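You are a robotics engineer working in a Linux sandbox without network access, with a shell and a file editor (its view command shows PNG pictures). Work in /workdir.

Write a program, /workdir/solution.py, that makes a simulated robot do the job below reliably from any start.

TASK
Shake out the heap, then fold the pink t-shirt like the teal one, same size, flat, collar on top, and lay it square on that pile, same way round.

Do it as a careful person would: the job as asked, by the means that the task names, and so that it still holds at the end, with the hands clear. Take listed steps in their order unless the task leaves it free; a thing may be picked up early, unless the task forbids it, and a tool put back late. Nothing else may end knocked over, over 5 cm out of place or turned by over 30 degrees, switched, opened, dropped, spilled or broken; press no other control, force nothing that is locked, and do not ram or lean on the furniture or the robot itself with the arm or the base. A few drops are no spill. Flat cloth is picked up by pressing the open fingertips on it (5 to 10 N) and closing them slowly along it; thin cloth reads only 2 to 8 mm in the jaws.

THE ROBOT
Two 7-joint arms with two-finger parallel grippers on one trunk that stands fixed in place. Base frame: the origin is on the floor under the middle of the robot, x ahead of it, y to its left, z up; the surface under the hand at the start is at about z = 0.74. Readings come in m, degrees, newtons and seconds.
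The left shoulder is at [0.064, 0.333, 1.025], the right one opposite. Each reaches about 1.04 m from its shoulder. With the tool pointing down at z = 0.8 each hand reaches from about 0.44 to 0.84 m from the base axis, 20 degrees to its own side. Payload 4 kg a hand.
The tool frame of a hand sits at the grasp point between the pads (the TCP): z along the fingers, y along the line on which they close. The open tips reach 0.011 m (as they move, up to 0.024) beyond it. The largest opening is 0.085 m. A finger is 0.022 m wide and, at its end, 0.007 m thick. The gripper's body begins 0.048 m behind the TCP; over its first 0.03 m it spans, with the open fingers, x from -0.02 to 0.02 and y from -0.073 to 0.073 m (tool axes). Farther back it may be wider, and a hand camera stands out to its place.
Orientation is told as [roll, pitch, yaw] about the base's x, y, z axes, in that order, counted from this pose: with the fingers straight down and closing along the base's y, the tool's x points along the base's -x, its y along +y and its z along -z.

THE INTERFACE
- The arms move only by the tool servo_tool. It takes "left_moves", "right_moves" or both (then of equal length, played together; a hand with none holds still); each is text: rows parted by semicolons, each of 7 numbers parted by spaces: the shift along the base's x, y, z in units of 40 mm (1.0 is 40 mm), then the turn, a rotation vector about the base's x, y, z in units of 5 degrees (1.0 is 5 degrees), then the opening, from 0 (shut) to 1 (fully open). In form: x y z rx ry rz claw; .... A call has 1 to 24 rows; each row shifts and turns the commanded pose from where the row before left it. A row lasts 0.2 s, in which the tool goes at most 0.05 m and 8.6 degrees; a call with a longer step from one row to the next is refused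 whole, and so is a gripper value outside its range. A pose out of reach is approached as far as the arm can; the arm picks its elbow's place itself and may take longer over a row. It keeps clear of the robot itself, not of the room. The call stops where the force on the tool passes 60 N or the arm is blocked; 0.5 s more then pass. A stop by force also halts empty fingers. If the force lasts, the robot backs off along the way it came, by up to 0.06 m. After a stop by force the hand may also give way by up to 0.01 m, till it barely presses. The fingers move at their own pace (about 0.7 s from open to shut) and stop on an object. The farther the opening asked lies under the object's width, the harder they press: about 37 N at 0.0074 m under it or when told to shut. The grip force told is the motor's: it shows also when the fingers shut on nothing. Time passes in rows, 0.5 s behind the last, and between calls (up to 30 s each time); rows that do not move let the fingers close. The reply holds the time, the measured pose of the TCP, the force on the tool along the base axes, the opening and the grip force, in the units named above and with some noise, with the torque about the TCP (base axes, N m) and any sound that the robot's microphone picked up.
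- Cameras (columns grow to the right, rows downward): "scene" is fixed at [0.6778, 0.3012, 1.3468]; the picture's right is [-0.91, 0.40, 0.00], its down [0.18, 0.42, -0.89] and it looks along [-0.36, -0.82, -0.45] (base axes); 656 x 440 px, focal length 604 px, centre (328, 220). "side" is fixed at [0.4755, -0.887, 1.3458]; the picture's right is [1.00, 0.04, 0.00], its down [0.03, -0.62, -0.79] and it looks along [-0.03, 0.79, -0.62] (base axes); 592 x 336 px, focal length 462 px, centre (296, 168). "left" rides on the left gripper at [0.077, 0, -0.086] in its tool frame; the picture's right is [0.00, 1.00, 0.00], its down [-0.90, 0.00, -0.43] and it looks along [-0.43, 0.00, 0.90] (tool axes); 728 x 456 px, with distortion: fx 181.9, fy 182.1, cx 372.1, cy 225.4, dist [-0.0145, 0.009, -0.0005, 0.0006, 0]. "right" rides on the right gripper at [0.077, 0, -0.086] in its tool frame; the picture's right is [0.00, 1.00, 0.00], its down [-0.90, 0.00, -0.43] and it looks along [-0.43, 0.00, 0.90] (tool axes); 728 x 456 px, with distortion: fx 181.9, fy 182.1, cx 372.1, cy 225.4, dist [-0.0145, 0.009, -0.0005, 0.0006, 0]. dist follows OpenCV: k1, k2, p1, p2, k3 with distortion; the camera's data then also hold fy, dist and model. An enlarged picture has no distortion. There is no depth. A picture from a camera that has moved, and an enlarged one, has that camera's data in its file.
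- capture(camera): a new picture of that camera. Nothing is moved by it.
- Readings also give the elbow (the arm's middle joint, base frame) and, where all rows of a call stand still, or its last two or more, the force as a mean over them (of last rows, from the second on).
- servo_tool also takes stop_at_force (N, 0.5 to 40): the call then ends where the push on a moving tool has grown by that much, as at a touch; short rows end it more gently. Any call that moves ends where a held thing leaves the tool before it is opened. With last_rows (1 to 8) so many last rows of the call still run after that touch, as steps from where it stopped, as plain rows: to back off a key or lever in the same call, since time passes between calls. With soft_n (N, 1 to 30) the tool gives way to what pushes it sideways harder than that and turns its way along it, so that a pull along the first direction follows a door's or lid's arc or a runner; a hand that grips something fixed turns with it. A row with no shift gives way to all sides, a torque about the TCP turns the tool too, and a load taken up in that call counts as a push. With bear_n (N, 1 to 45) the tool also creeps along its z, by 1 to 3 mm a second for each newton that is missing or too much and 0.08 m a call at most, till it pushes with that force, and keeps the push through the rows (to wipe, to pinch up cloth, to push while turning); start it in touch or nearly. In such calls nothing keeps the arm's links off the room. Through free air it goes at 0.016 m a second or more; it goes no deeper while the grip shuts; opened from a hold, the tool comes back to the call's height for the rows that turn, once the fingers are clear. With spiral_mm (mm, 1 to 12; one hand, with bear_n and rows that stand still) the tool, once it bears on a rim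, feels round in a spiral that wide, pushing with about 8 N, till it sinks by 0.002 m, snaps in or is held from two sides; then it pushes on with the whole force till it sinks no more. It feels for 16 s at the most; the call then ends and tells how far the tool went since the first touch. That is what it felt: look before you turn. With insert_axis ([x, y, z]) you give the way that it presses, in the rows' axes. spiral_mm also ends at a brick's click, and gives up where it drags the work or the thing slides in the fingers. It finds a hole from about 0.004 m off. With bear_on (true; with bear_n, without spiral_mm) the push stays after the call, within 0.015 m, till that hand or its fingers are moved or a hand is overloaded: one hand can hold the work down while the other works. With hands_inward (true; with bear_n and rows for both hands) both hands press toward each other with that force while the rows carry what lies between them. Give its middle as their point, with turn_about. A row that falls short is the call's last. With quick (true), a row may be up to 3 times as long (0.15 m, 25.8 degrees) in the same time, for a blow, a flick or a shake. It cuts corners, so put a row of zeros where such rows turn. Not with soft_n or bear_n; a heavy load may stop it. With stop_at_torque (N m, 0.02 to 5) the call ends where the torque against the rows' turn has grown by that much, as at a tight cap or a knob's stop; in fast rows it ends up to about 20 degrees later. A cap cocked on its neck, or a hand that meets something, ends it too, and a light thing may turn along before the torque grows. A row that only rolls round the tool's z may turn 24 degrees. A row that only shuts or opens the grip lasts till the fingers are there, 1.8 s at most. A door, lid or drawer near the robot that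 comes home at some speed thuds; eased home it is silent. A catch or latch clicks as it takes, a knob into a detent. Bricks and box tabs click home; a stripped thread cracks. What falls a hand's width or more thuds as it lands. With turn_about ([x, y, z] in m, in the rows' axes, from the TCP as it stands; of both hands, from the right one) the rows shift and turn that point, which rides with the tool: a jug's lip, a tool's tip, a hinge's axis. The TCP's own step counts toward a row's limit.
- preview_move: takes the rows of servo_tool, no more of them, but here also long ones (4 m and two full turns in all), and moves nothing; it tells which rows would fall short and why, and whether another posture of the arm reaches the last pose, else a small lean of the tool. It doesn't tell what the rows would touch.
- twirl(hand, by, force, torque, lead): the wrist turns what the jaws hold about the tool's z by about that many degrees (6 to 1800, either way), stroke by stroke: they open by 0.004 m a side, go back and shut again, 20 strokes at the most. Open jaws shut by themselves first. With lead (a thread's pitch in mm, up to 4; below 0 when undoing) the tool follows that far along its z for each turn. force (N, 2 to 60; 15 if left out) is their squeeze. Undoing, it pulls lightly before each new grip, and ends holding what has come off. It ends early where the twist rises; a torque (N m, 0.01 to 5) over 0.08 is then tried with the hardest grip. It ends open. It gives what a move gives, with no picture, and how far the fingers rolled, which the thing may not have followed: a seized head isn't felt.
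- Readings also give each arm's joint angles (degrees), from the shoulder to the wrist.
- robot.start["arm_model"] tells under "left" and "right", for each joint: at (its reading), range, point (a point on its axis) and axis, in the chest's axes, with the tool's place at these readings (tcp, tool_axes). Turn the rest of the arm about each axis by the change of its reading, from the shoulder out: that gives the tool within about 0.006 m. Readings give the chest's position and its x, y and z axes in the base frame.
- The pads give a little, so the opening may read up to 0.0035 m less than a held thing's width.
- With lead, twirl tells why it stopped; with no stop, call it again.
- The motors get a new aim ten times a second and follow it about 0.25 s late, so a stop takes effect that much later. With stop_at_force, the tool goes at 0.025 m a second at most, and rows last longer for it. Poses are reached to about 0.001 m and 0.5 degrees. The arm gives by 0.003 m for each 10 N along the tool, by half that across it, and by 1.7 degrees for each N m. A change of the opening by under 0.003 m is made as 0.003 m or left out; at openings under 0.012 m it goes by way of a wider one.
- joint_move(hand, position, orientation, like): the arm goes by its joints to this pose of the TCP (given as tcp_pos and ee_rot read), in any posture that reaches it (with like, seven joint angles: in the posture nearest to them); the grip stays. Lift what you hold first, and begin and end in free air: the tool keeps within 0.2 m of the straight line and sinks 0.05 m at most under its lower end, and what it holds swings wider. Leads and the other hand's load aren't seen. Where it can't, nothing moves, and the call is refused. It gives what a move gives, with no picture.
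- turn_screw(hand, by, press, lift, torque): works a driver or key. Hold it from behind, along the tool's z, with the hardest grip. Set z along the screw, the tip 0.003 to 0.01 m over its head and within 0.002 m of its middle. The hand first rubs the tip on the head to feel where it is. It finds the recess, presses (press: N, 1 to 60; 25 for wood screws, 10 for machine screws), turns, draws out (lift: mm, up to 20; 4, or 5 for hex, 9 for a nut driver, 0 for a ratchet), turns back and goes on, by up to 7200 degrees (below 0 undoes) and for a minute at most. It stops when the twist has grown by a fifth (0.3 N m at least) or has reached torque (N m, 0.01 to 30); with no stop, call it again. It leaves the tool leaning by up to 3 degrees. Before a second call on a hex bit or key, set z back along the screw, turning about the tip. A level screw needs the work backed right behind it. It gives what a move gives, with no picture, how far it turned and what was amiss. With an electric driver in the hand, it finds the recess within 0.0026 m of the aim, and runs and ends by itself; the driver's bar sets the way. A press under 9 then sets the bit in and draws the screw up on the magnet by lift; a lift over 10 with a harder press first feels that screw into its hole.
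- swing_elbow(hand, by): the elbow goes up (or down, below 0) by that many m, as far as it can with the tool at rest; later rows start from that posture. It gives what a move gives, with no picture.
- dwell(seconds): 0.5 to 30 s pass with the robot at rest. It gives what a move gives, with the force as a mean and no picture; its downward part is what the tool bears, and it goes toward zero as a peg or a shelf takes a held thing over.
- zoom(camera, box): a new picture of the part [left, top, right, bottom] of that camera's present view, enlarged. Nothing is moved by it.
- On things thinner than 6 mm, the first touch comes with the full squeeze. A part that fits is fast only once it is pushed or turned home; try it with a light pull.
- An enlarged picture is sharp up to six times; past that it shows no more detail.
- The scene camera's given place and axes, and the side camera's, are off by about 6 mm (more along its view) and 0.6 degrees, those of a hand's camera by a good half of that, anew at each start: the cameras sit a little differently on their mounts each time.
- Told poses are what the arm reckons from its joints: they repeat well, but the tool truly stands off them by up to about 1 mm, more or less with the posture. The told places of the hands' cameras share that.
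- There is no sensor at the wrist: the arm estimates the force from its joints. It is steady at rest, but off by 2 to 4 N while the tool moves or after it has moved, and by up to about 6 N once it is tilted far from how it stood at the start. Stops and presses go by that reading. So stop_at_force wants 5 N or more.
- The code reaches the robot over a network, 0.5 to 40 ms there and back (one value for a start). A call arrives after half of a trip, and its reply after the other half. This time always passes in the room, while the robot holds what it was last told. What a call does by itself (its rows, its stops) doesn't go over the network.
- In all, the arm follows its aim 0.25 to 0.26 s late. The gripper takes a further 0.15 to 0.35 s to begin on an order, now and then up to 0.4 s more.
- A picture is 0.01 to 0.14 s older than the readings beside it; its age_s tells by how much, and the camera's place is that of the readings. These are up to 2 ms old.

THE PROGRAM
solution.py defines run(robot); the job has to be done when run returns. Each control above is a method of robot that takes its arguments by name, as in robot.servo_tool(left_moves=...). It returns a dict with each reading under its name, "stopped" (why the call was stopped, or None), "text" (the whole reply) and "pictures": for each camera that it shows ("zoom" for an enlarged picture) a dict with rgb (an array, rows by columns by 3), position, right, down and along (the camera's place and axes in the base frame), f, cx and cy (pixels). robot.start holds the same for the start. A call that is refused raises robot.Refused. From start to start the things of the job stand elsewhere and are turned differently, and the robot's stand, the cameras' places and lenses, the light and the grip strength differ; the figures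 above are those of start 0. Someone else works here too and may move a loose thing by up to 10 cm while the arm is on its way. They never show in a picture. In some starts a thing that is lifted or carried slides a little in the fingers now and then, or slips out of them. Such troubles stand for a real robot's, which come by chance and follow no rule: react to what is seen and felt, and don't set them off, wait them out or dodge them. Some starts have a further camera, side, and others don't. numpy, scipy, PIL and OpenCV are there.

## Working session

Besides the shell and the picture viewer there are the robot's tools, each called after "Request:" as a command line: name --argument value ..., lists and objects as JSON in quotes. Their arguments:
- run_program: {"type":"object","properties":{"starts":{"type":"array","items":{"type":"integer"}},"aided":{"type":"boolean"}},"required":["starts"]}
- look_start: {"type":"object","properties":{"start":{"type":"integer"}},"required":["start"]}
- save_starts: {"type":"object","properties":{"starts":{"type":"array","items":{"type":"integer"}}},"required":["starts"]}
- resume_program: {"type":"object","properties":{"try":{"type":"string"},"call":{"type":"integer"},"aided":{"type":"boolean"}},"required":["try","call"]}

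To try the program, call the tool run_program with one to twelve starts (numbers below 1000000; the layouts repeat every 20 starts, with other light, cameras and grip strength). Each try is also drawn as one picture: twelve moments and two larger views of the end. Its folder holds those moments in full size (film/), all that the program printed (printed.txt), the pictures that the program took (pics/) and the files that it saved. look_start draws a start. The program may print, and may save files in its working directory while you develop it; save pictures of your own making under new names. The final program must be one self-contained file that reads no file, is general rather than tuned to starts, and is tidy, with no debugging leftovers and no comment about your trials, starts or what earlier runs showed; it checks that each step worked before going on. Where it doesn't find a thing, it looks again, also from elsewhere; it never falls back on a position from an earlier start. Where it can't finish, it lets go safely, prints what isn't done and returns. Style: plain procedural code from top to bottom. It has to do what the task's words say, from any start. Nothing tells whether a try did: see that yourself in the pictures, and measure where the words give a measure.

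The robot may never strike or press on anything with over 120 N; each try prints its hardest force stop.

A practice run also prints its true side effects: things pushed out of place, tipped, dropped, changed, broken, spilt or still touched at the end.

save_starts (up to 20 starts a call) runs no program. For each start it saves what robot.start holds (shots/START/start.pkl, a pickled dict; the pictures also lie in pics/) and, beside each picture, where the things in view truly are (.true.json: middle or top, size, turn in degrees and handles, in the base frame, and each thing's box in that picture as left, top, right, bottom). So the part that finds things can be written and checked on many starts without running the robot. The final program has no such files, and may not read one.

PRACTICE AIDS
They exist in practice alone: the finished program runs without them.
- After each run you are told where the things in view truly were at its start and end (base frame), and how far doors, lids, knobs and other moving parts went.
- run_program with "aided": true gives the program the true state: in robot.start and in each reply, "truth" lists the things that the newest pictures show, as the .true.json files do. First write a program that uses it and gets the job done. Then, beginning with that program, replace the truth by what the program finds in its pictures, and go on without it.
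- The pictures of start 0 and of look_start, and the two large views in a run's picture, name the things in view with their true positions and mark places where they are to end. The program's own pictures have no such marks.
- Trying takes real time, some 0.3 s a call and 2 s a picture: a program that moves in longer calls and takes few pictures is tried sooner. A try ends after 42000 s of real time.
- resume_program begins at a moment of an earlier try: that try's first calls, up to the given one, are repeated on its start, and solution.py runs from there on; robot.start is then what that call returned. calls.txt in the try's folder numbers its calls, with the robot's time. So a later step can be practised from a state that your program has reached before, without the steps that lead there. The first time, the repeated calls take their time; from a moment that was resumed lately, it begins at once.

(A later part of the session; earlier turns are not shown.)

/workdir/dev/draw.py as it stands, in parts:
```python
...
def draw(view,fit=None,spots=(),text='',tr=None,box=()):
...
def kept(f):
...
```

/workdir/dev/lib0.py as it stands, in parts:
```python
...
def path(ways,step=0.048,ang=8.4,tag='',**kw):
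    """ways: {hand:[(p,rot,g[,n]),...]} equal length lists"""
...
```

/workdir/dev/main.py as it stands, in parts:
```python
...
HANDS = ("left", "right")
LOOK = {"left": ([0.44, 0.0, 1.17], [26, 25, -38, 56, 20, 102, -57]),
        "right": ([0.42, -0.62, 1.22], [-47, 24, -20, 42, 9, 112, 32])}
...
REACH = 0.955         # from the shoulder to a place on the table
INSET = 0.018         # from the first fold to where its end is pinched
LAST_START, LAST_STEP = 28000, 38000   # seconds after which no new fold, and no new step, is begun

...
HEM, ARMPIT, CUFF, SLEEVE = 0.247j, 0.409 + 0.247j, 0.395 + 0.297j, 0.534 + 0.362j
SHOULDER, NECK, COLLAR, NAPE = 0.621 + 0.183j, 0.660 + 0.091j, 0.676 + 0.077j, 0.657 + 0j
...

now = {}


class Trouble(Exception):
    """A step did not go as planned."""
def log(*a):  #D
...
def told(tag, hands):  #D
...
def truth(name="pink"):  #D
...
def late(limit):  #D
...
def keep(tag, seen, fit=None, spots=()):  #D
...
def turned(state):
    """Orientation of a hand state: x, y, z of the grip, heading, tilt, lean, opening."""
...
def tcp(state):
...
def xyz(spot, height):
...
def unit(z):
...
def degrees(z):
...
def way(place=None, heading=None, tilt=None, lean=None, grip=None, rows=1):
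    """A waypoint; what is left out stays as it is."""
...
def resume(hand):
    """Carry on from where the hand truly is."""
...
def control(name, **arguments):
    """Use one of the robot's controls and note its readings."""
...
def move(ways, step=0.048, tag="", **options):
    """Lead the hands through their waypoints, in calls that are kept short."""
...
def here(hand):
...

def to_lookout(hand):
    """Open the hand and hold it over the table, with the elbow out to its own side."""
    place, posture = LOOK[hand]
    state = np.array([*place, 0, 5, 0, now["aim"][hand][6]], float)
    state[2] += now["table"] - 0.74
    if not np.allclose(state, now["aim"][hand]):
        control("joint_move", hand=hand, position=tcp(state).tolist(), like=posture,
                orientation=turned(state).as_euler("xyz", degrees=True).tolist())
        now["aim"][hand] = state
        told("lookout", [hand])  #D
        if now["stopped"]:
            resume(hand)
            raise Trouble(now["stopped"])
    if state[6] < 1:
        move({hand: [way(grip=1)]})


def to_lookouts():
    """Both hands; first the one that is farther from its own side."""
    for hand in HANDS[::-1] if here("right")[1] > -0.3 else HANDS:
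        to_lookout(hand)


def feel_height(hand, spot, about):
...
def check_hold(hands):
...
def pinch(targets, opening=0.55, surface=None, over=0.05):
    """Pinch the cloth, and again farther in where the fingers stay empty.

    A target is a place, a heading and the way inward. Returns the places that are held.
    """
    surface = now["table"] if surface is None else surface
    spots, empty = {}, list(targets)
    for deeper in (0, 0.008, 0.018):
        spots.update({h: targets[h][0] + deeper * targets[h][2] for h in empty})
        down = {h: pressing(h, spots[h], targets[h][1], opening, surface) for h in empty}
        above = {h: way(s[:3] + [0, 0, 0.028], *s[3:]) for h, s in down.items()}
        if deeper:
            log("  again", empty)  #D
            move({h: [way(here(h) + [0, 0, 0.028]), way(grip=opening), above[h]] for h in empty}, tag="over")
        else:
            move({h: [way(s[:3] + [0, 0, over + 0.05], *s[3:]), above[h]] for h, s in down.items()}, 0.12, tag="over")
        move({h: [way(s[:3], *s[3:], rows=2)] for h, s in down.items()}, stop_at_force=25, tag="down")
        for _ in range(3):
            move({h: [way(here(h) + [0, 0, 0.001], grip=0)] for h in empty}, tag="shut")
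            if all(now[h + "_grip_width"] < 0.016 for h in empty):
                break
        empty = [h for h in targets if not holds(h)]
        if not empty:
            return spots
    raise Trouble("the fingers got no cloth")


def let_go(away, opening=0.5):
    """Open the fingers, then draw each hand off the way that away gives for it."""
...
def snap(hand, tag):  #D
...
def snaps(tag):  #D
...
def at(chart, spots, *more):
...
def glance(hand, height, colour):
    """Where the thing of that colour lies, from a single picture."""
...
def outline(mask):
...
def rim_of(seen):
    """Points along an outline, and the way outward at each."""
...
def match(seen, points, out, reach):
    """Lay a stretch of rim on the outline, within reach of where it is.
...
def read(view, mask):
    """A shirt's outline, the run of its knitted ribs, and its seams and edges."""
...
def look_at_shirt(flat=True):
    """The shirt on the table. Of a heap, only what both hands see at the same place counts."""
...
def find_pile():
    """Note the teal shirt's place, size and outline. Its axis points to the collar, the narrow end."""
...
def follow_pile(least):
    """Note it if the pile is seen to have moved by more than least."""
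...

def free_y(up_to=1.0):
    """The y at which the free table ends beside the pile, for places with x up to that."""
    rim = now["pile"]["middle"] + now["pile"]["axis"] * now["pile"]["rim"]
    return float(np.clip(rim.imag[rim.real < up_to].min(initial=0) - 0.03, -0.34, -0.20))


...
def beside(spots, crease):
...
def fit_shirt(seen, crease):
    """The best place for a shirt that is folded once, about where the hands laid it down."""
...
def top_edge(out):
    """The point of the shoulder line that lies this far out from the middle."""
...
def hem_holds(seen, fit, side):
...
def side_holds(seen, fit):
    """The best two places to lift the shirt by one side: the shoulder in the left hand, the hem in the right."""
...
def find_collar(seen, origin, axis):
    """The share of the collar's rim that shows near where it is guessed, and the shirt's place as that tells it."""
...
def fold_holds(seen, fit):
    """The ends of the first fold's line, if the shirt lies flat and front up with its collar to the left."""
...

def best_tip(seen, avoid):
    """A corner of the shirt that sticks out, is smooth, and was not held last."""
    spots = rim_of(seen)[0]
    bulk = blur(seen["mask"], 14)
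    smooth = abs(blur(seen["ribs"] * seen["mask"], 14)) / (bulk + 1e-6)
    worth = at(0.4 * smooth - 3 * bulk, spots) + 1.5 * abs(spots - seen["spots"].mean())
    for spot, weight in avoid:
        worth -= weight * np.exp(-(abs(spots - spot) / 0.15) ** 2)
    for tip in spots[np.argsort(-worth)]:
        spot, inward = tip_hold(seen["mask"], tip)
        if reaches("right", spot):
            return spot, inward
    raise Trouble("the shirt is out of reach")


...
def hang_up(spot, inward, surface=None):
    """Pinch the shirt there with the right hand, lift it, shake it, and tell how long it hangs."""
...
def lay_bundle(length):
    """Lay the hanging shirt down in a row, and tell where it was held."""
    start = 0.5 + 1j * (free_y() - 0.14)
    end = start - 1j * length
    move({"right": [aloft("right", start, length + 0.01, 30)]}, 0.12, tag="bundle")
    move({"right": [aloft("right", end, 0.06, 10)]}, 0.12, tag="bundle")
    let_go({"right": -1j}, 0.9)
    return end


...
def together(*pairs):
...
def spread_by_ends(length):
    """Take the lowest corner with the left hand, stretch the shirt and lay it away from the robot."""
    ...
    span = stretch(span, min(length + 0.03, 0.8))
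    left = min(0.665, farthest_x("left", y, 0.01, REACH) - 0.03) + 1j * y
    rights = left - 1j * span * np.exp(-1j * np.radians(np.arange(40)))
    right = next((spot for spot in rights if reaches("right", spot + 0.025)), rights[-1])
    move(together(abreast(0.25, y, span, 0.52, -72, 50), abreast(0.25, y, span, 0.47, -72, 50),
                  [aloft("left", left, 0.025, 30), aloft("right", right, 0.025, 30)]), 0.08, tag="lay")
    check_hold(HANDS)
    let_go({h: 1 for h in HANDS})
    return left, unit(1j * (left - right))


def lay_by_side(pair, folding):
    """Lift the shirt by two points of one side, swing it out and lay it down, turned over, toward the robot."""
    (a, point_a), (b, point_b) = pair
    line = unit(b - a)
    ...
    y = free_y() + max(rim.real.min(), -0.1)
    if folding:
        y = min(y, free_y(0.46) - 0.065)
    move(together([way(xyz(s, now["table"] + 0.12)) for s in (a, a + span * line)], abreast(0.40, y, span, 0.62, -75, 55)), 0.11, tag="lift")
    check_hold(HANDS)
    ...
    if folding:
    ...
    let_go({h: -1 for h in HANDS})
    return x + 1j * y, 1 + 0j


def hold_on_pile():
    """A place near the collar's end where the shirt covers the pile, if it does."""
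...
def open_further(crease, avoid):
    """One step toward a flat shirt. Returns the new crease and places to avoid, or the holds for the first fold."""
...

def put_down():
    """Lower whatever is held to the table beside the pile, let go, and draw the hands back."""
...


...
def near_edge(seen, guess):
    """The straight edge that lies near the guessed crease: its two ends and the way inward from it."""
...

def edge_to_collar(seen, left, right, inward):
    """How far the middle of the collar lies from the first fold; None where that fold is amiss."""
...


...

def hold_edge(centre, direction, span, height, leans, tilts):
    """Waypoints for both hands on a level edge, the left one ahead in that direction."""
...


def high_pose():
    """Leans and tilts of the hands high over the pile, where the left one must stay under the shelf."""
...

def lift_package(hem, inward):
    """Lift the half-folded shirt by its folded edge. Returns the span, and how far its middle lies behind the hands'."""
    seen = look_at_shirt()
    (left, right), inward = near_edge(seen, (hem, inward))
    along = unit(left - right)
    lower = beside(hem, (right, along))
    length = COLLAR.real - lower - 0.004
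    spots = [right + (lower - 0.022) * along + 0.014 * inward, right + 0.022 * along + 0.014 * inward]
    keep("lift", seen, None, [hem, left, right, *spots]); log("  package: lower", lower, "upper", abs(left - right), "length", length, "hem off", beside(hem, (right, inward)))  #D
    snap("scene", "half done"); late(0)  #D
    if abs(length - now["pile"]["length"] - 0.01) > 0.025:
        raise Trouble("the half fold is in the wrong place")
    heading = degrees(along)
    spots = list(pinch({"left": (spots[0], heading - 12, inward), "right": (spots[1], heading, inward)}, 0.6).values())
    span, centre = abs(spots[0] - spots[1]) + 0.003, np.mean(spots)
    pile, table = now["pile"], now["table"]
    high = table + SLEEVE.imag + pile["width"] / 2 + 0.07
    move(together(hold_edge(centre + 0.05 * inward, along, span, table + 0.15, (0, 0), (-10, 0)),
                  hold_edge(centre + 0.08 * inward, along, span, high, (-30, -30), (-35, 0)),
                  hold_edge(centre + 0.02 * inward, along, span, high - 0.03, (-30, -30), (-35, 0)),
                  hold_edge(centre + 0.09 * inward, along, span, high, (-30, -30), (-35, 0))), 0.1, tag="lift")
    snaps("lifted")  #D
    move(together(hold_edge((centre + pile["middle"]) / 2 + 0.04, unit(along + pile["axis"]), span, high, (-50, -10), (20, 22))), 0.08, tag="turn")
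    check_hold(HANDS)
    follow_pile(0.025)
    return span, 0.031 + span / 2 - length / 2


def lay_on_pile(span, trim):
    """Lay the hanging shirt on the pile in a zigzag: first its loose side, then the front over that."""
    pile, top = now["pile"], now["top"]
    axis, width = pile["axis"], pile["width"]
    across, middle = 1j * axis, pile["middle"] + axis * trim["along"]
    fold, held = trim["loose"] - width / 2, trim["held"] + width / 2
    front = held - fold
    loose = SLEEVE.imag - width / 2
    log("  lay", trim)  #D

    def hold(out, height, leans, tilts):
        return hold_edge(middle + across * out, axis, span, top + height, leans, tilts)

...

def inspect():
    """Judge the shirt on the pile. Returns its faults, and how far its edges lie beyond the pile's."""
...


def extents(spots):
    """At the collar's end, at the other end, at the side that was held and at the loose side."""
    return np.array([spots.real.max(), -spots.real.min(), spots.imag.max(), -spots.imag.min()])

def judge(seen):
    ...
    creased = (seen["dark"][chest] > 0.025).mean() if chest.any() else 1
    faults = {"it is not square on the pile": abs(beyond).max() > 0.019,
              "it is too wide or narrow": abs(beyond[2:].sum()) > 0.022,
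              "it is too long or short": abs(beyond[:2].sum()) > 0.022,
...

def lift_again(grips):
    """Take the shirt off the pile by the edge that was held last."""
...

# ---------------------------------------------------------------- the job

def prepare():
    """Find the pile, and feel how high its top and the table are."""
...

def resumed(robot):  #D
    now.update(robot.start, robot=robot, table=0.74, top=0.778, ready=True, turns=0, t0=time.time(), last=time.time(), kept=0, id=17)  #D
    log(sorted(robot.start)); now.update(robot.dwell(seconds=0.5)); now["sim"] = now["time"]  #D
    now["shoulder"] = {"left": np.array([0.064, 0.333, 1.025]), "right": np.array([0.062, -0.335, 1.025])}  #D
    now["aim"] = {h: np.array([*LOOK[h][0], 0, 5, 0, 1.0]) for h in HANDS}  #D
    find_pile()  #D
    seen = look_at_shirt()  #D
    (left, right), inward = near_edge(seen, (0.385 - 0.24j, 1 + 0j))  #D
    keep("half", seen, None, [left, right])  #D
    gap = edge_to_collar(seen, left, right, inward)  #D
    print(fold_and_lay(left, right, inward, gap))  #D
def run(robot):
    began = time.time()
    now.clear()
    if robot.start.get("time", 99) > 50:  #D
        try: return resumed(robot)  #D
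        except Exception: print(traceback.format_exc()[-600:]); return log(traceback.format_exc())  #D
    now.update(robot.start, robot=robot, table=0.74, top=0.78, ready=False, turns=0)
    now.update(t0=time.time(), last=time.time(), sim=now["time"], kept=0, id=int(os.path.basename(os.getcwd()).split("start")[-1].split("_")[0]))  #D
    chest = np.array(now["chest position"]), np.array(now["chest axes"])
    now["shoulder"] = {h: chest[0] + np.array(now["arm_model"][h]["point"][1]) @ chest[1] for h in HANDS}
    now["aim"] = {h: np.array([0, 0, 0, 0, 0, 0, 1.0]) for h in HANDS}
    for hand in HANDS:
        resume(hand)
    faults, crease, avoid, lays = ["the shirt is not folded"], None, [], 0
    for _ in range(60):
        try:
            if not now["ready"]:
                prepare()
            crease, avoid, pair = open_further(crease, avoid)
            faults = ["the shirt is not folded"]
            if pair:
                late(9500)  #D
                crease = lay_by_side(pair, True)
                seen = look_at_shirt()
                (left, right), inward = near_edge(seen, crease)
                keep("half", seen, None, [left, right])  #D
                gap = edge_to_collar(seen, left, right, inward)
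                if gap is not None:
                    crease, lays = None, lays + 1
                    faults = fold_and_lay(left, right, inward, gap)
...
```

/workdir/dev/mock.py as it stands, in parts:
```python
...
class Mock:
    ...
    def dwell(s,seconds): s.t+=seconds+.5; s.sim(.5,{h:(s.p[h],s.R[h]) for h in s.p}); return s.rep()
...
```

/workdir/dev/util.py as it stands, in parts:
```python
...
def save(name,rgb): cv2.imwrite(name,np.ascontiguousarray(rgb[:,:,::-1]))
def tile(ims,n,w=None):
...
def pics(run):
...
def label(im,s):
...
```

```bash
cd /workdir; python3 - <<'E'
s=open('dev/main.py').read()
def rep(a,b,n=1):
    global s
    assert s.count(a)==n,(a,s.count(a))
    s=s.replace(a,b)
def cut(a,b,new):
    global s
    i,j=s.index(a),s.index(b) if b else len(s); assert i<j
    s=s[:i]+new+s[j:]
rep('''INSET = 0.018         # from the first fold to where its end is pinched
''','''INSET = 0.018         # from a folded edge to where its ends are measured
BEND = 0.025          # cloth that is taken up by a fold and by the fingers
''')
rep('''    if folding:
        y = min(y, free_y(0.46) - 0.065)
''','')
rep('''def free_y(up_to=1.0):
    """The y at which the free table ends beside the pile, for places with x up to that."""
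    rim = now["pile"]["middle"] + now["pile"]["axis"] * now["pile"]["rim"]
    return float(np.clip(rim.imag[rim.real < up_to].min(initial=0) - 0.03, -0.34, -0.20))
''','''def free_y():
    """The y at which the free table ends beside the pile."""
    rim = now["pile"]["middle"] + now["pile"]["axis"] * now["pile"]["rim"]
    return float(np.clip(rim.imag.min() - 0.03, -0.34, -0.20))
''')
cut('def to_lookout(hand):','def to_lookouts():','''def to_lookout(hand):
    """Open the hand and hold it over the table, if possible with the elbow out to its own side."""
    place, posture = LOOK[hand]
    state = np.array([*place, 0, 5, 0, now["aim"][hand][6]], float)
    state[2] += now["table"] - 0.74
    for _ in range(0 if np.allclose(state, now["aim"][hand]) else 2):
        try:
            control("joint_move", hand=hand, position=tcp(state).tolist(), like=posture,
                    orientation=turned(state).as_euler("xyz", degrees=True).tolist())
        except Trouble:
            move({hand: [way(state[:3], *state[3:6])]}, 0.1, tag="home")
            continue
        now["aim"][hand] = state
        told("lookout", [hand])  #D
        if now["stopped"]:
            resume(hand)
            raise Trouble(now["stopped"])
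        break
    if state[6] < 1:
        move({hand: [way(grip=1)]})


''')
cut('def edge_to_collar(','def hold_edge(','''def collar_beside(seen, end, along, inward):
    """The point of the folded edge that is level with the collar's tips, and how far the collar's middle lies from it."""
    half = now["pile"]["width"] / 2
    share, origin, axis = find_collar(seen, end + half * inward - top_edge(half - INSET).real * along, along)
    tips = (origin + axis * COLLAR.real - end) / along
    log("  collar", share, tips, degrees(axis / along), "true", beside(complex(*truth().get("neck", [0, 0])[:2]), (end, inward)))  #D
    if share < 0.4 or abs(abs(tips.imag) - half) > 0.025:
        raise Trouble("the collar does not lie in the middle")
    return end + tips.real * along, abs(tips.imag)


def follow_collar(lower):
    """Note where the lower layer has slid to: place = shift + turn * place before."""
    seen = outline(glance("left", now["table"] + 0.005, is_pink))
    share, more, twist = match(seen, lower["shift"] + lower["turn"] * lower["rim"], lower["turn"] * lower["out"], 0.07)
    if share < 0.5:
        raise Trouble("the collar is lost from view")
    lower.update(shift=more + twist * lower["shift"], turn=twist * lower["turn"])
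    log("  slid", share, lower["shift"] + (lower["turn"] - 1) * lower["left"], degrees(lower["turn"])); keep("hover", dict(seen, view=now["glance"]), None, list((lower["shift"] + lower["turn"] * lower["rim"])[::4]) + [lower["shift"] + lower["turn"] * lower["left"]])  #D


def fold_in_half(collar, hem, inward):
    """Carry the hem over toward the collar, following the lower layer as it slides.

    Returns the place where the hem was put down, and the way inward from the folded edge.
    """
    along = unit(collar - hem)
    points, out = rim_of(outline(glance("left", now["table"] + 0.005, is_pink)))
    ahead, inside = beside(points, (collar, along)), beside(points, (collar, inward))
    marks = (ahead > -0.055 - 0.3 * inside) & (points.real < 0.79)
    lower = {"rim": points[marks], "out": out[marks], "shift": 0, "turn": 1}
    lower["left"] = collar  #D
    start = pinch({"right": (hem + 0.02 * along + 0.016 * inward, degrees(inward), along)}, 0.45)["right"]
    snap("right", "end held")  #D
    short = 2 * (now["pile"]["length"] - 0.004) + BEND + beside(start, (collar, along))
    end = collar - short * along + 0.016 * inward
    heading = now["aim"]["right"][3]

    def on_arc(share, aside, height):
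        spot = start + (end - start) * share + aside * inward
        return way(xyz(lower["shift"] + lower["turn"] * spot, now["table"] + height), heading + degrees(lower["turn"]), 0)

    for stage in (((0.05, 0.01, 0.11), (0.25, 0.05, 0.19), (0.5, 0.09, 0.22), (0.7, 0.09, 0.22), (0.88, 0.05, 0.19)),
                  ((0.96, 0.02, 0.11), (1, 0, 0.05)), ((1, 0, 0.02),)):
        follow_collar(lower)
        move({"right": [on_arc(*point) for point in stage]}, 0.07, tag="carry")
        snap("scene", "carry")  #D
    log("  NOTE short", short)  #D
    check_hold(["right"])
    spot = complex(*here("right")[:2])
    let_go({"right": along})
    return spot, lower["turn"] * inward


''')
cut('def lift_package(','def inspect():','''def lift_package(hem, inward):
    """Lift the half-folded shirt by its folded edge. Returns the span, and how to shift the hands over the pile."""
    seen = look_at_shirt()
    (left, right), inward = near_edge(seen, (hem - 0.016 * inward, inward))
    along = unit(left - right)
    keep("lift", seen, None, [hem, left, right]); snap("scene", "half done")  #D
    collar, gap = collar_beside(seen, left, along, inward)
    length, upper = abs(collar - right), beside(hem, (right, along))
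    log("  package: length", length, "upper", upper, "hem off", beside(hem, (right, inward)))  #D
    if abs(length - now["pile"]["length"]) > 0.025:
        raise Trouble("the half fold is in the wrong place")
    heading = degrees(along)
    spots = list(pinch({"left": (right + (upper - 0.005) * along + 0.014 * inward, heading - 12, inward),
                        "right": (right + 0.022 * along + 0.014 * inward, heading, inward)}, 0.6).values())
    span, centre = abs(spots[0] - spots[1]), np.mean(spots)
    pile, table = now["pile"], now["table"]
    high = table + SLEEVE.imag + pile["width"] / 2 + 0.07
    move(together(hold_edge(centre + 0.05 * inward, along, span, table + 0.15, (0, 0), (-10, 0)),
                  hold_edge(centre + 0.08 * inward, along, span, high, (-30, -30), (-35, 0)),
                  hold_edge(centre + 0.02 * inward, along, span, high - 0.03, (-30, -30), (-35, 0)),
                  hold_edge(centre + 0.09 * inward, along, span, high, (-30, -30), (-35, 0))), 0.1, tag="lift")
    snaps("lifted")  #D
    move(together(hold_edge((centre + pile["middle"]) / 2 + 0.04, unit(along + pile["axis"]), span, high, (-50, -10), (20, 22))), 0.08, tag="turn")
    check_hold(HANDS)
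    follow_pile(0.025)
    wider = np.clip(gap - pile["width"] / 2, -0.005, 0.005)
    return span, {"along": 0.028 + span / 2 - length / 2, "held": wider, "loose": -wider}


def lay_on_pile(span, trim):
    """Lay the hanging shirt on the pile in a zigzag: first its loose side, then the front over that."""
    pile, top = now["pile"], now["top"]
    axis, width = pile["axis"], pile["width"]
    across, middle = -1j * axis, pile["middle"] + axis * trim["along"]
    fold, held = trim["loose"] - width / 2, trim["held"] + width / 2
    front = held - fold
    loose = SLEEVE.imag - width / 2
    log("  lay", trim)  #D

    def hold(out, height, leans, tilts):
        return hold_edge(middle + across * out, axis, span, top + height, leans, tilts)

    move(together(hold(fold + loose, front + loose + 0.005, *high_pose()),
                  hold(fold + loose, front + loose, *high_pose())), 0.06, tag="over pile")
    snaps("over pile")  #D
    move(together(hold(fold, front + 0.005, (-20, 22), (10, 0)), hold(fold, front, (-20, 22), (10, 0))), tag="flap")
    snaps("flap")  #D
    move(together(hold(held - 0.016, 0.028, (3, 14), (0, 0))), tag="panel")
    snaps("panel")  #D
    check_hold(HANDS)
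    now["laid"] = [complex(*here(h)[:2]) for h in HANDS], trim
    now["lays"] += 1
    let_go({h: across for h in HANDS}, 0.45)


''')
rep('spots.imag.max(), -spots.imag.min()])','-spots.imag.min(), spots.imag.max()])')
cut('def lift_again(','# ---------------------------------------------------------------- the job','''def lay_again(grips, trim, beyond):
    """Take the shirt off the pile by the edge that was held last, and lay it so that it comes square."""
    axis = now["pile"]["axis"]
    inward = 1j * axis
    spots = list(pinch({h: (s + 0.01 * inward, degrees(axis), inward) for h, s in zip(HANDS, grips)}, 0.5, now["top"] + 0.002).values())
    span, centre = abs(spots[0] - spots[1]), np.mean(spots)
    move(together(hold_edge(centre + 0.2 * inward, axis, span, now["top"] + 0.27, (-20, 22), (10, 0)),
                  hold_edge(centre + 0.1 * inward, axis, span, now["top"] + 0.53, *high_pose())), 0.08, tag="lift again")
    check_hold(HANDS)
    fixes = {"along": beyond[1] / 2 - beyond[0] / 2, "held": -beyond[2], "loose": beyond[3]}
    lay_on_pile(span, {name: trim[name] + 0.8 * np.clip(fixes[name], -0.03, 0.03) for name in trim})


def fold_and_lay(crease):
    """From the first fold on."""
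    seen = look_at_shirt()
    (left, right), inward = near_edge(seen, crease)
    keep("half", seen, None, [left, right])  #D
    collar, _ = collar_beside(seen, left, unit(left - right), inward)
    log("  first fold: length", abs(collar - right))  #D
    if abs(abs(collar - right) - COLLAR.real) > 0.04:
        raise Trouble("the first fold is not straight")
    now["crease"] = None
    lay_on_pile(*lift_package(*fold_in_half(collar, right, inward)))


''')
open('dev/main.py','w').write(s)
E
grep -n "crease\b" dev/main.py | sed -n '1,200p' | grep -n "now\[\|now.get\|open_further\|return"
```

```text
1:57:    cv2.imwrite(f"v{name}.png", im[..., ::-1]); pickle.dump((fit, spots, truth(), now.get("crease")), open(f"v{name}.pkl", "wb"))  #D
4:594:    return crease[0] - crease[1] ** 2 * np.conj(spots - crease[0])
6:598:    return ((spots - crease[0]) / crease[1]).real
9:605:    return (np.where(over, mirror(spots, crease), spots),
25:935:def open_further(crease, avoid):
28:942:        now["crease"] = crease  #D
31:951:                return crease, [], pair
34:968:    return crease, [(complex(*here(h)[:2]), 0.5) for h in HANDS], None
38:1190:    now["crease"] = None
40:1238:            crease, avoid, pair = open_further(crease, avoid)
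```

```bash
cd /workdir; python3 - <<'E'
s=open('dev/main.py').read()
def rep(a,b,n=1):
    global s
    assert s.count(a)==n,(a,s.count(a))
    s=s.replace(a,b)
def cut(a,b,new):
    global s
    i,j=s.index(a),s.index(b) if b else len(s); assert i<j
    s=s[:i]+new+s[j:]
rep('''        if not empty:
            return spots
    raise Trouble("the fingers got no cloth")''','''        if not empty:
            now.update(crease=None, laid=None, avoid=[])
            return spots
    let_go({h: 0 for h in targets}, opening)
    raise Trouble("the fingers got no cloth")''')
rep('''    """Lay the hanging shirt down in a row, and tell where it was held."""''','''    """Lay the hanging shirt down in a row."""''')
rep('''    let_go({"right": -1j}, 0.9)
    return end
''','''    let_go({"right": -1j}, 0.9)
    now["avoid"] = [(end, 2.0)]
''')
rep('''    return left, unit(1j * (left - right))
''','''    now.update(crease=(left, unit(1j * (left - right))), avoid=[(left, 0.5), (right, 0.5)])
''')
rep('''    return x + 1j * y, 1 + 0j
''','''    now["crease"] = x + 1j * y, 1 + 0j
''')
rep('def best_tip(seen, avoid):','def best_tip(seen):')
rep('for spot, weight in avoid:','for spot, weight in now["avoid"]:')
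cut('def open_further(','def put_down','''def open_further():
    """One step toward a flat shirt. Returns the holds for the first fold once it is flat."""
    crease = now["crease"]
    spot = None if crease else hold_on_pile()
    if spot is not None:
        late(7000)  #D
        length = hang_up(spot, -now["pile"]["axis"], now["top"] + 0.004)
    else:
        seen = look_at_shirt(flat=bool(crease))
        fit = fit_shirt(seen, crease) if crease else {"score": 0}
        log("  fit", fit)  #D
        doubt = 9
        if fit["score"] > 0.95:
            pair = fold_holds(seen, fit)
            if pair:
                keep("fold_side", seen, fit, [p[0] for p in pair])  #D
                return pair
            pair = side_holds(seen, fit)
            if pair and now["turns"] < 4:
                keep("side", seen, fit, [p[0] for p in pair]); late(8800)  #D
                now["turns"] += 1
                return lay_by_side(pair, False)
            doubt, spot, _ = min(hem_holds(seen, fit, 1) + hem_holds(seen, fit, -1), key=lambda hold: hold[0])
            inward = -at(seen["out"], spot)
        if doubt > 2.2:
            spot, inward = best_tip(seen)
        keep("tip" if doubt > 2.2 else "hem", seen, fit if crease else None, [spot]); late(7500)  #D
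        length = hang_up(spot, inward)
    now["turns"] = 0
    log("  length", length)  #D
    return lay_bundle(length) if length < 0.58 else spread_by_ends(length)


''')
rep('''def fold_and_lay(crease):
    """From the first fold on."""
    seen = look_at_shirt()
    (left, right), inward = near_edge(seen, crease)''','''def fold_and_lay():
    """From the first fold on."""
    seen = look_at_shirt()
    (left, right), inward = near_edge(seen, now["crease"])''')
rep('''    now["crease"] = None
    lay_on_pile(*lift''','''    now["lays"] = 0
    lay_on_pile(*lift''')
cut('def resumed(robot)',None,'''def resumed(robot):  #D
    now.update(robot.start, robot=robot, table=0.74, top=0.778, ready=True, turns=0, t0=time.time(), last=time.time(), kept=0, id=17, crease=None, laid=None, avoid=[], lays=0)  #D
    now.update(robot.dwell(seconds=0.5)); now["sim"] = now["time"]  #D
    now["shoulder"] = {"left": np.array([0.064, 0.333, 1.025]), "right": np.array([0.062, -0.335, 1.025])}  #D
    now["aim"] = {h: np.array([*LOOK[h][0], 0, 5, 0, 1.0]) for h in HANDS}  #D
    find_pile()  #D
    seen = look_at_shirt()  #D
    (left, right), inward = near_edge(seen, (0.385 - 0.24j, 1 + 0j))  #D
    keep("half", seen, None, [left, right])  #D
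    collar, _ = collar_beside(seen, right, unit(right - left), inward)  #D
    globals()["follow_collar"] = lambda lower: None  #D
    spot, inward = fold_in_half(collar, left, inward)  #D
    keep("lift", look_at_shirt(), None, [spot, collar]); snap("scene", "done")  #D
def run(robot):
    began = time.time()
    now.clear()
    if robot.start.get("time", 99) > 50:  #D
        try: return resumed(robot)  #D
        except Exception: print(traceback.format_exc()[-600:]); return log(traceback.format_exc())  #D
    now.update(robot.start, robot=robot, table=0.74, top=0.78, ready=False, turns=0, crease=None, laid=None, avoid=[])
    now.update(t0=time.time(), last=time.time(), sim=now["time"], kept=0, id=int(os.path.basename(os.getcwd()).split("start")[-1].split("_")[0]))  #D
    chest = np.array(now["chest position"]), np.array(now["chest axes"])
    now["shoulder"] = {h: chest[0] + np.array(now["arm_model"][h]["point"][1]) @ chest[1] for h in HANDS}
    now["aim"] = {h: np.array([0, 0, 0, 0, 0, 0, 1.0]) for h in HANDS}
    for hand in HANDS:
        resume(hand)
    for _ in range(70):
        faults = ["the shirt is not folded"]
        try:
            if not now["ready"]:
                prepare()
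            if now["laid"]:
                faults, beyond = inspect()
                print("On the pile:", "; ".join(faults) or "folded neatly")
                if not faults or time.time() - began > LAST_START:
                    break
                laid, now["laid"] = now["laid"], None
                if set(faults) <= {ASKEW, WIDTH} and now["lays"] < 3:
                    late(10000)  #D
                    lay_again(*laid, beyond)
                    continue
            if time.time() - began > LAST_STEP:
                break
            pair = open_further()
            if pair:
                late(9500)  #D
                lay_by_side(pair, True)
                fold_and_lay()
        except Trouble as trouble:
            print("Looking again, because", trouble)
            log("TROUBLE", trouble)  #D
            if "pile" in now:
                put_down()
        except Exception:  #D
            print(traceback.format_exc()[-400:]); log(traceback.format_exc())  #D
            break  #D
    print("Not done: " + "; ".join(faults) if faults else "Done.")
''')
rep('"it is not square on the pile": abs','ASKEW: abs')
rep('"it is too wide or narrow": abs','WIDTH: abs')
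rep('''
now = {}
''','''ASKEW, WIDTH = "it is not square on the pile", "it is too wide or narrow"

now = {}
''')
open('dev/main.py','w').write(s)
E
cp dev/main.py solution.py; python3 -c "import solution"
```

```text
(no output)
```

Request:
resume_program --try "010_start17" --call 129 --aided true

```text
start 17: the program ran to its end; ended at 252 s after 30 calls; force stops 0; side effects: none; picture: runs/016_start17/film.png
truly, at the start (base frame, m): pink t-shirt middle [0.57, -0.42, 0.783], its own corners (two of the hem, then the upper outer ends) [[0.562, -0.305, 0.742], [0.548, -0.368, 0.741], [0.439, -0.434, 0.751], [0.508, -0.374, 0.741]], the middle of its top edge [0.552, -0.495, 0.763], 13% lying open; folded teal t-shirt middle [0.578, 0.038, 0.769], turned -88.0 degrees; folded grey t-shirt middle [0.595, 0.044, 0.749], turned -91.0 degrees
truly, at the end (base frame, m): pink t-shirt middle [0.55, -0.706, 0.751], its own corners (two of the hem, then the upper outer ends) [[0.467, -0.812, 0.783], [0.516, -0.577, 0.759], [0.738, -0.765, 0.746], [0.569, -0.783, 0.746]], the middle of its top edge [0.525, -0.895, 0.742], 38% lying open; folded teal t-shirt middle [0.578, 0.038, 0.769], turned -88.0 degrees
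```

```bash
cd /workdir; r=$(ls -d runs/* | tail -1); grep "collar\|NOTE\|Error\|again" $r/log.txt | cut -c1-200; grep "kept" $r/log.txt | tail -1 | cut -c1-420; python3 - $r <<'PY'
import sys,glob; sys.path.insert(0,'/workdir/dev')
import draw,util,cv2,numpy as np
r=sys.argv[1]; big=[]
for f in sorted(glob.glob(r+'/v*.png'))[1:]:
    v,fit,spots,tr,cr=draw.kept(f)
    big.append(cv2.resize(draw.draw(v,fit,spots,'',tr,(0.26,0.9,-1.0,-0.15)),(900,678),interpolation=cv2.INTER_CUBIC))
sc=[util.label(cv2.imread(p[0])[...,::-1].copy(),p[1]) for p in util.pics(r) if 'scene' in p[0]]
util.save('/workdir/view/a.png',np.vstack([util.tile(sc,4,450),util.tile(big,2,900)]))
PY
```

```text
  collar 0.81 (0.026+0.143j) -0.0 true 0.139
  NOTE short 0.085
  kept 03_lift area 0.13 {'name': 'pink t-shirt', 'centre': [0.55, -0.706, 0.751], 'corners': [[0.384, -0.584, 0.761], [0.38, -0.88, 0.746], [0.799, -0.812, 0.748], [0.711, -0.555, 0.753]], 'top_z': 0.793, 'own_corners': [[0.467, -0.812, 0.783], [0.516, -0.577, 0.759], [0.738, -0.765, 0.746], [0.569, -0.783, 0.746]], 'lies_open': 0.38, 'neck': [0.525, -0.895, 0.742]}
```

View /workdir/view/a.png

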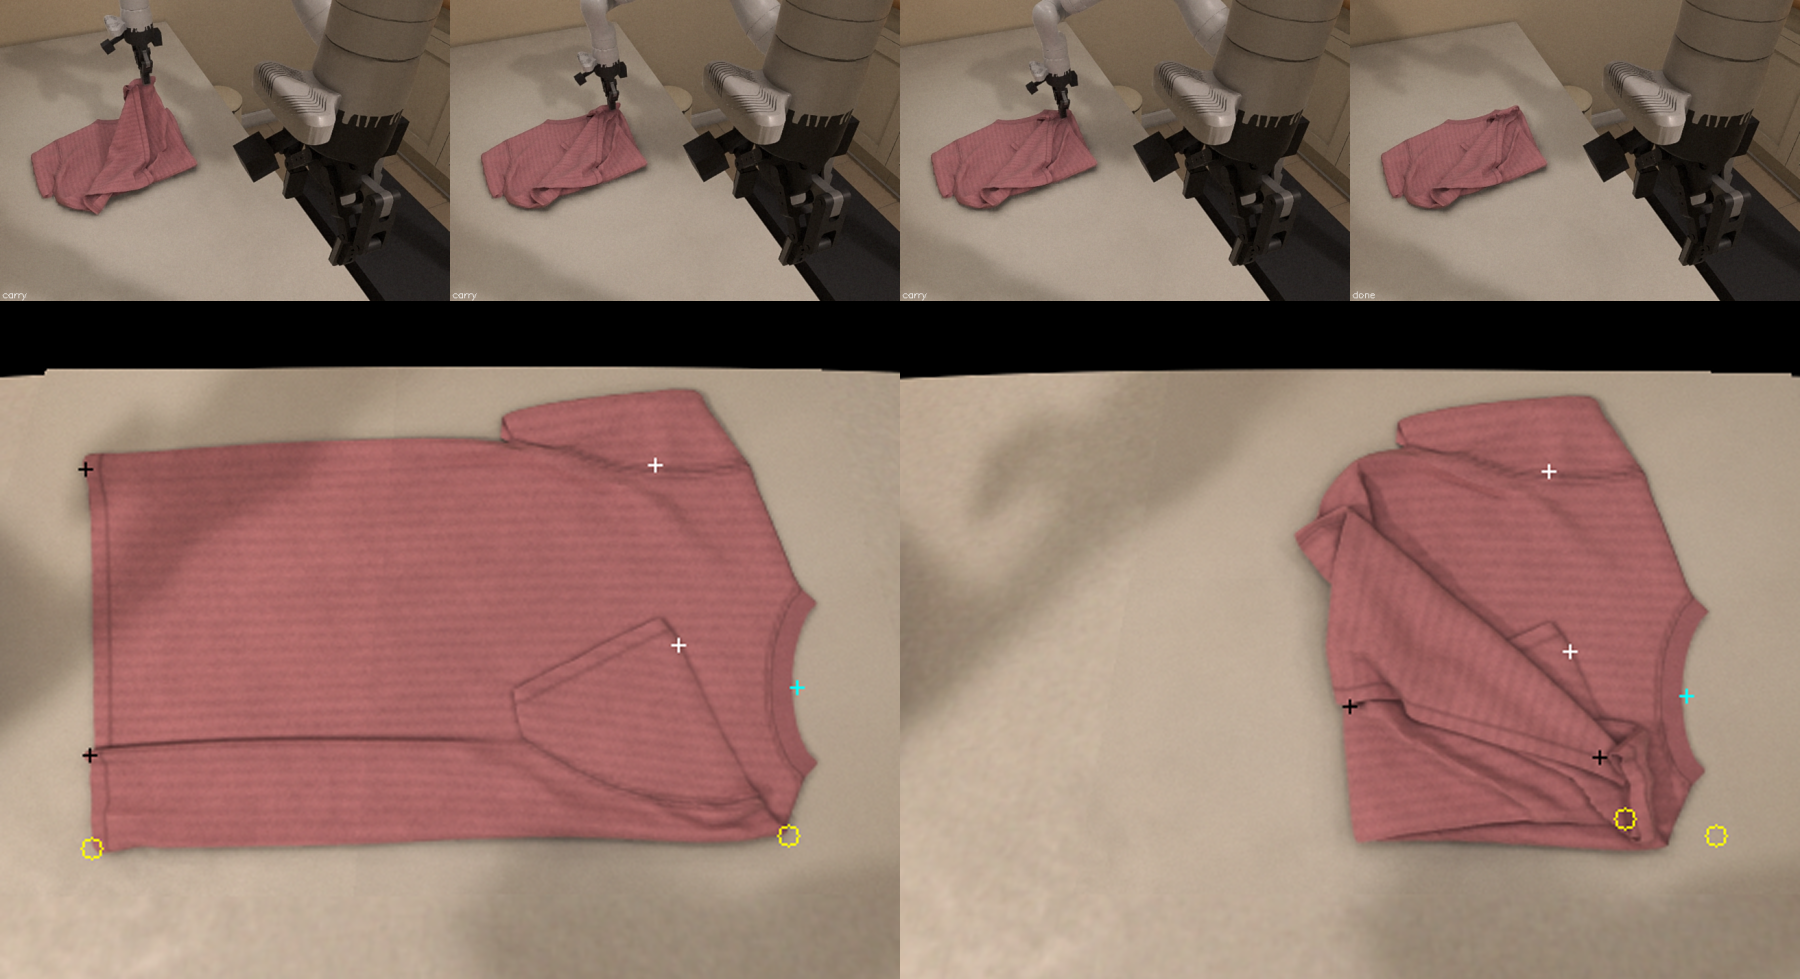

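```bash
cd /workdir; r=runs/016_start17; ls $r/pics $r/film; grep -A1 "^\[" $r/log.txt | grep -v "^--" | tail -32 | cut -c1-170; python3 - $r <<'PY'
import sys,glob; sys.path.insert(0,'/workdir/dev')
import draw,util,cv2,numpy as np
r=sys.argv[1]
sc=[cv2.resize(cv2.imread(p[0])[40:330,20:360,::-1],None,fx=2.6,fy=2.6,interpolation=cv2.INTER_CUBIC) for p in util.pics(r) if 'scene' in p[0]]
util.save('/workdir/view/a.png',util.tile(sc,2,900))
PY
```

```text
runs/016_start17/film:
00_226s.png
01_241s.png
02_241s.png
03_241s.png
04_241s.png
05_242s.png
06_242s.png
07_244s.png
08_244s.png
09_252s.png
10_252s.png
11_252s.png

runs/016_start17/pics:
159_zoom.json
159_zoom.png
161_left.json
161_left.png
162_zoom.json
162_zoom.png
163_left.json
163_left.png
164_right.json
164_right.png
165_zoom.json
165_zoom.png
166_zoom.json
166_zoom.png
167_zoom.json
167_zoom.png
168_zoom.json
168_zoom.png
169_left.json
169_left.png
173_right.json
173_right.png
176_scene.json
176_scene.png
178_scene.json
178_scene.png
180_scene.json
180_scene.png
184_left.json
184_left.png
185_right.json
185_right.png
186_zoom.json
186_zoom.png
187_zoom.json
187_zoom.png
188_zoom.json
188_zoom.png
189_zoom.json
189_zoom.png
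190_scene.json
190_scene.png
[over 6r] real 26 sim 232.4 (+5.5)  
     r:[0.4003, -0.2585, 0.7892] F[-0.2, 0.6, -0.5] w0.0388 g0.1 q[-4, 33, -20, 124, 24, 27, -35] [1. 0. 0.]
[down 2r] real 63 sim 235.1 (+2.7)  
     r:[0.4002, -0.2592, 0.7657] F[-0.5, -0.5, 12.5] w0.0393 g2.5 q[0, 36, -16, 125, 27, 22, -38] [1. 0. 0.]
[shut 1r] real 70 sim 237.1 (+2.0)  
     r:[0.4012, -0.2592, 0.7677] F[0.0, -0.7, 14.4] w0.0071 g32.0 q[0, 36, -17, 124, 27, 23, -37] [1. 0. 0.]
[carry 12r] real 109 sim 240.8 (+3.7)  
     r:[0.4591, -0.7653, 0.9511] F[-1.0, 2.1, -0.8] w0.0068 g34.5 q[-58, 45, -24, 60, 17, 78, 38] [1. 0. 0.]
[carry 3r] real 39 sim 242.2 (+1.4)  
     r:[0.41, -0.8354, 0.8106] F[0.1, 0.9, -0.1] w0.0068 g35.1 q[-65, 56, -21, 65, 20, 63, 44] [1. 0. 0.]
[carry 1r] real 52 sim 243.7 (+1.5)  
     r:[0.4093, -0.8368, 0.7807] F[0.3, 2.3, 1.5] w0.0071 g34.8 q[-65, 58, -20, 66, 20, 60, 44] [1. 0. 0.]
[let go 6r] real 76 sim 246.1 (+2.4)  
     r:[0.4105, -0.8665, 0.9489] F[0.1, 1.1, -0.2] w0.0428 g0.1 q[-65, 53, -23, 44, 18, 86, 50] [1. 0. 0.]
[lookout] real 30 sim 248.9 (+2.8)  
     r:[0.4186, -0.621, 1.2396] F[-0.9, 0.7, -0.8] w0.0428 g0.0 q[-51, 23, -21, 43, 6, 111, 34] [0. 5. 0.]
[ 1r] real 3 sim 250.2 (+1.3)  
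     r:[0.4186, -0.6211, 1.2395] F[-0.8, 0.6, -0.8] w0.0852 g0.0 q[-51, 23, -21, 43, 6, 111, 34] [0. 5. 0.]
```

View /workdir/view/a.png

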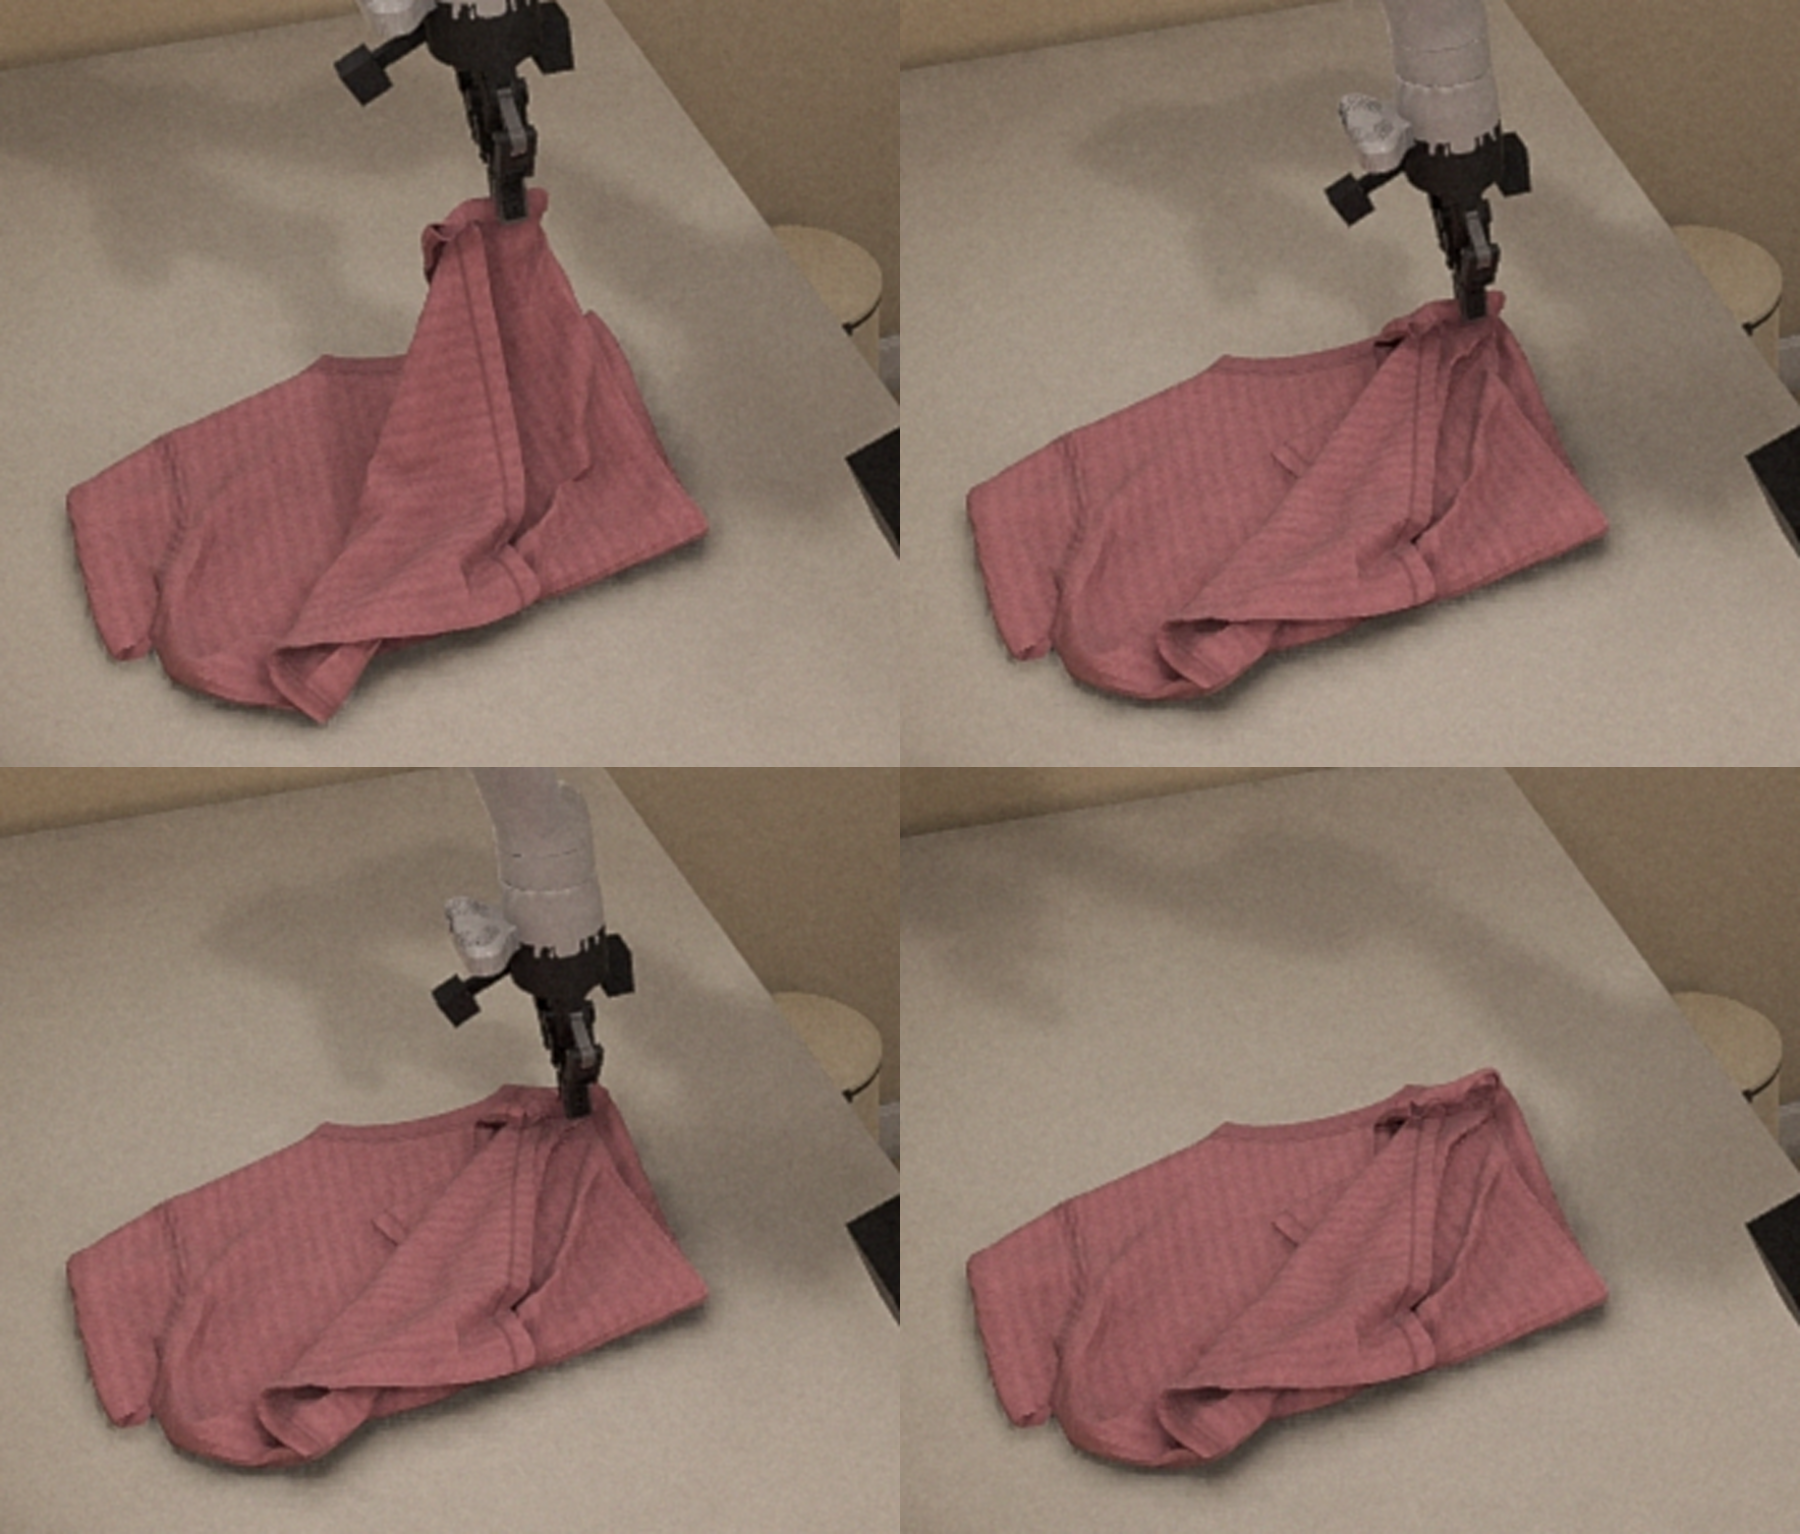

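```bash
cd /workdir; python3 - <<'E'
s=open('dev/main.py').read()
a=s.index('    for stage in (((0.05, 0.01, 0.11)'); b=s.index('        follow_collar(lower)\n')
s=s[:a]+'''    for stage in (((0.05, 0.01, 0.09), (0.25, 0.04, 0.18), (0.48, 0.07, 0.23), (0.68, 0.06, 0.18), (0.85, 0.03, 0.10)),
                  ((0.97, 0, 0.04),), ((1, 0, 0.02),)):
'''+s[b:]
open('dev/main.py','w').write(s)
E
cp dev/main.py solution.py
cat > dev/j2.sh <<'E'
cd /workdir; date; r=$(ls -d runs/* | tail -1); grep "collar\|NOTE\|Error\|again" $r/log.txt | cut -c1-200; grep "kept" $r/log.txt | tail -1 | cut -c1-420; python3 - $r <<'PY'
import sys,glob; sys.path.insert(0,'/workdir/dev')
import draw,util,cv2,numpy as np
r=sys.argv[1]; big=[]
sc=[cv2.resize(cv2.imread(p[0])[40:330,20:360,::-1],(600,512),interpolation=cv2.INTER_CUBIC) for p in util.pics(r) if 'scene' in p[0]]
for f in sorted(glob.glob(r+'/v*.png'))[2:]:
    v,fit,spots,tr,cr=draw.kept(f)
    sc.append(cv2.resize(draw.draw(v,fit,spots,'',tr,(0.34,0.852,-1.0,-0.4)),(600,512),interpolation=cv2.INTER_CUBIC))
util.save('/workdir/view/a.png',util.tile(sc,3,600))
PY
E
chmod +x dev/j2.sh
```

```text
(no output)
```

Request:
resume_program --try "010_start17" --call 129 --aided true

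```text
start 17: the program ran to its end; ended at 250 s after 30 calls; force stops 0; side effects: none; picture: runs/017_start17/film.png
truly, at the start (base frame, m): pink t-shirt middle [0.57, -0.42, 0.783], its own corners (two of the hem, then the upper outer ends) [[0.562, -0.305, 0.742], [0.548, -0.368, 0.741], [0.439, -0.434, 0.751], [0.508, -0.374, 0.741]], the middle of its top edge [0.552, -0.495, 0.763], 13% lying open; folded teal t-shirt middle [0.578, 0.038, 0.769], turned -88.0 degrees; folded grey t-shirt middle [0.595, 0.044, 0.749], turned -91.0 degrees
truly, at the end (base frame, m): pink t-shirt middle [0.539, -0.713, 0.75], its own corners (two of the hem, then the upper outer ends) [[0.463, -0.806, 0.784], [0.495, -0.564, 0.742], [0.736, -0.768, 0.746], [0.566, -0.802, 0.747]], the middle of its top edge [0.534, -0.914, 0.742], 41% lying open; folded teal t-shirt middle [0.578, 0.038, 0.769], turned -88.0 degrees
```

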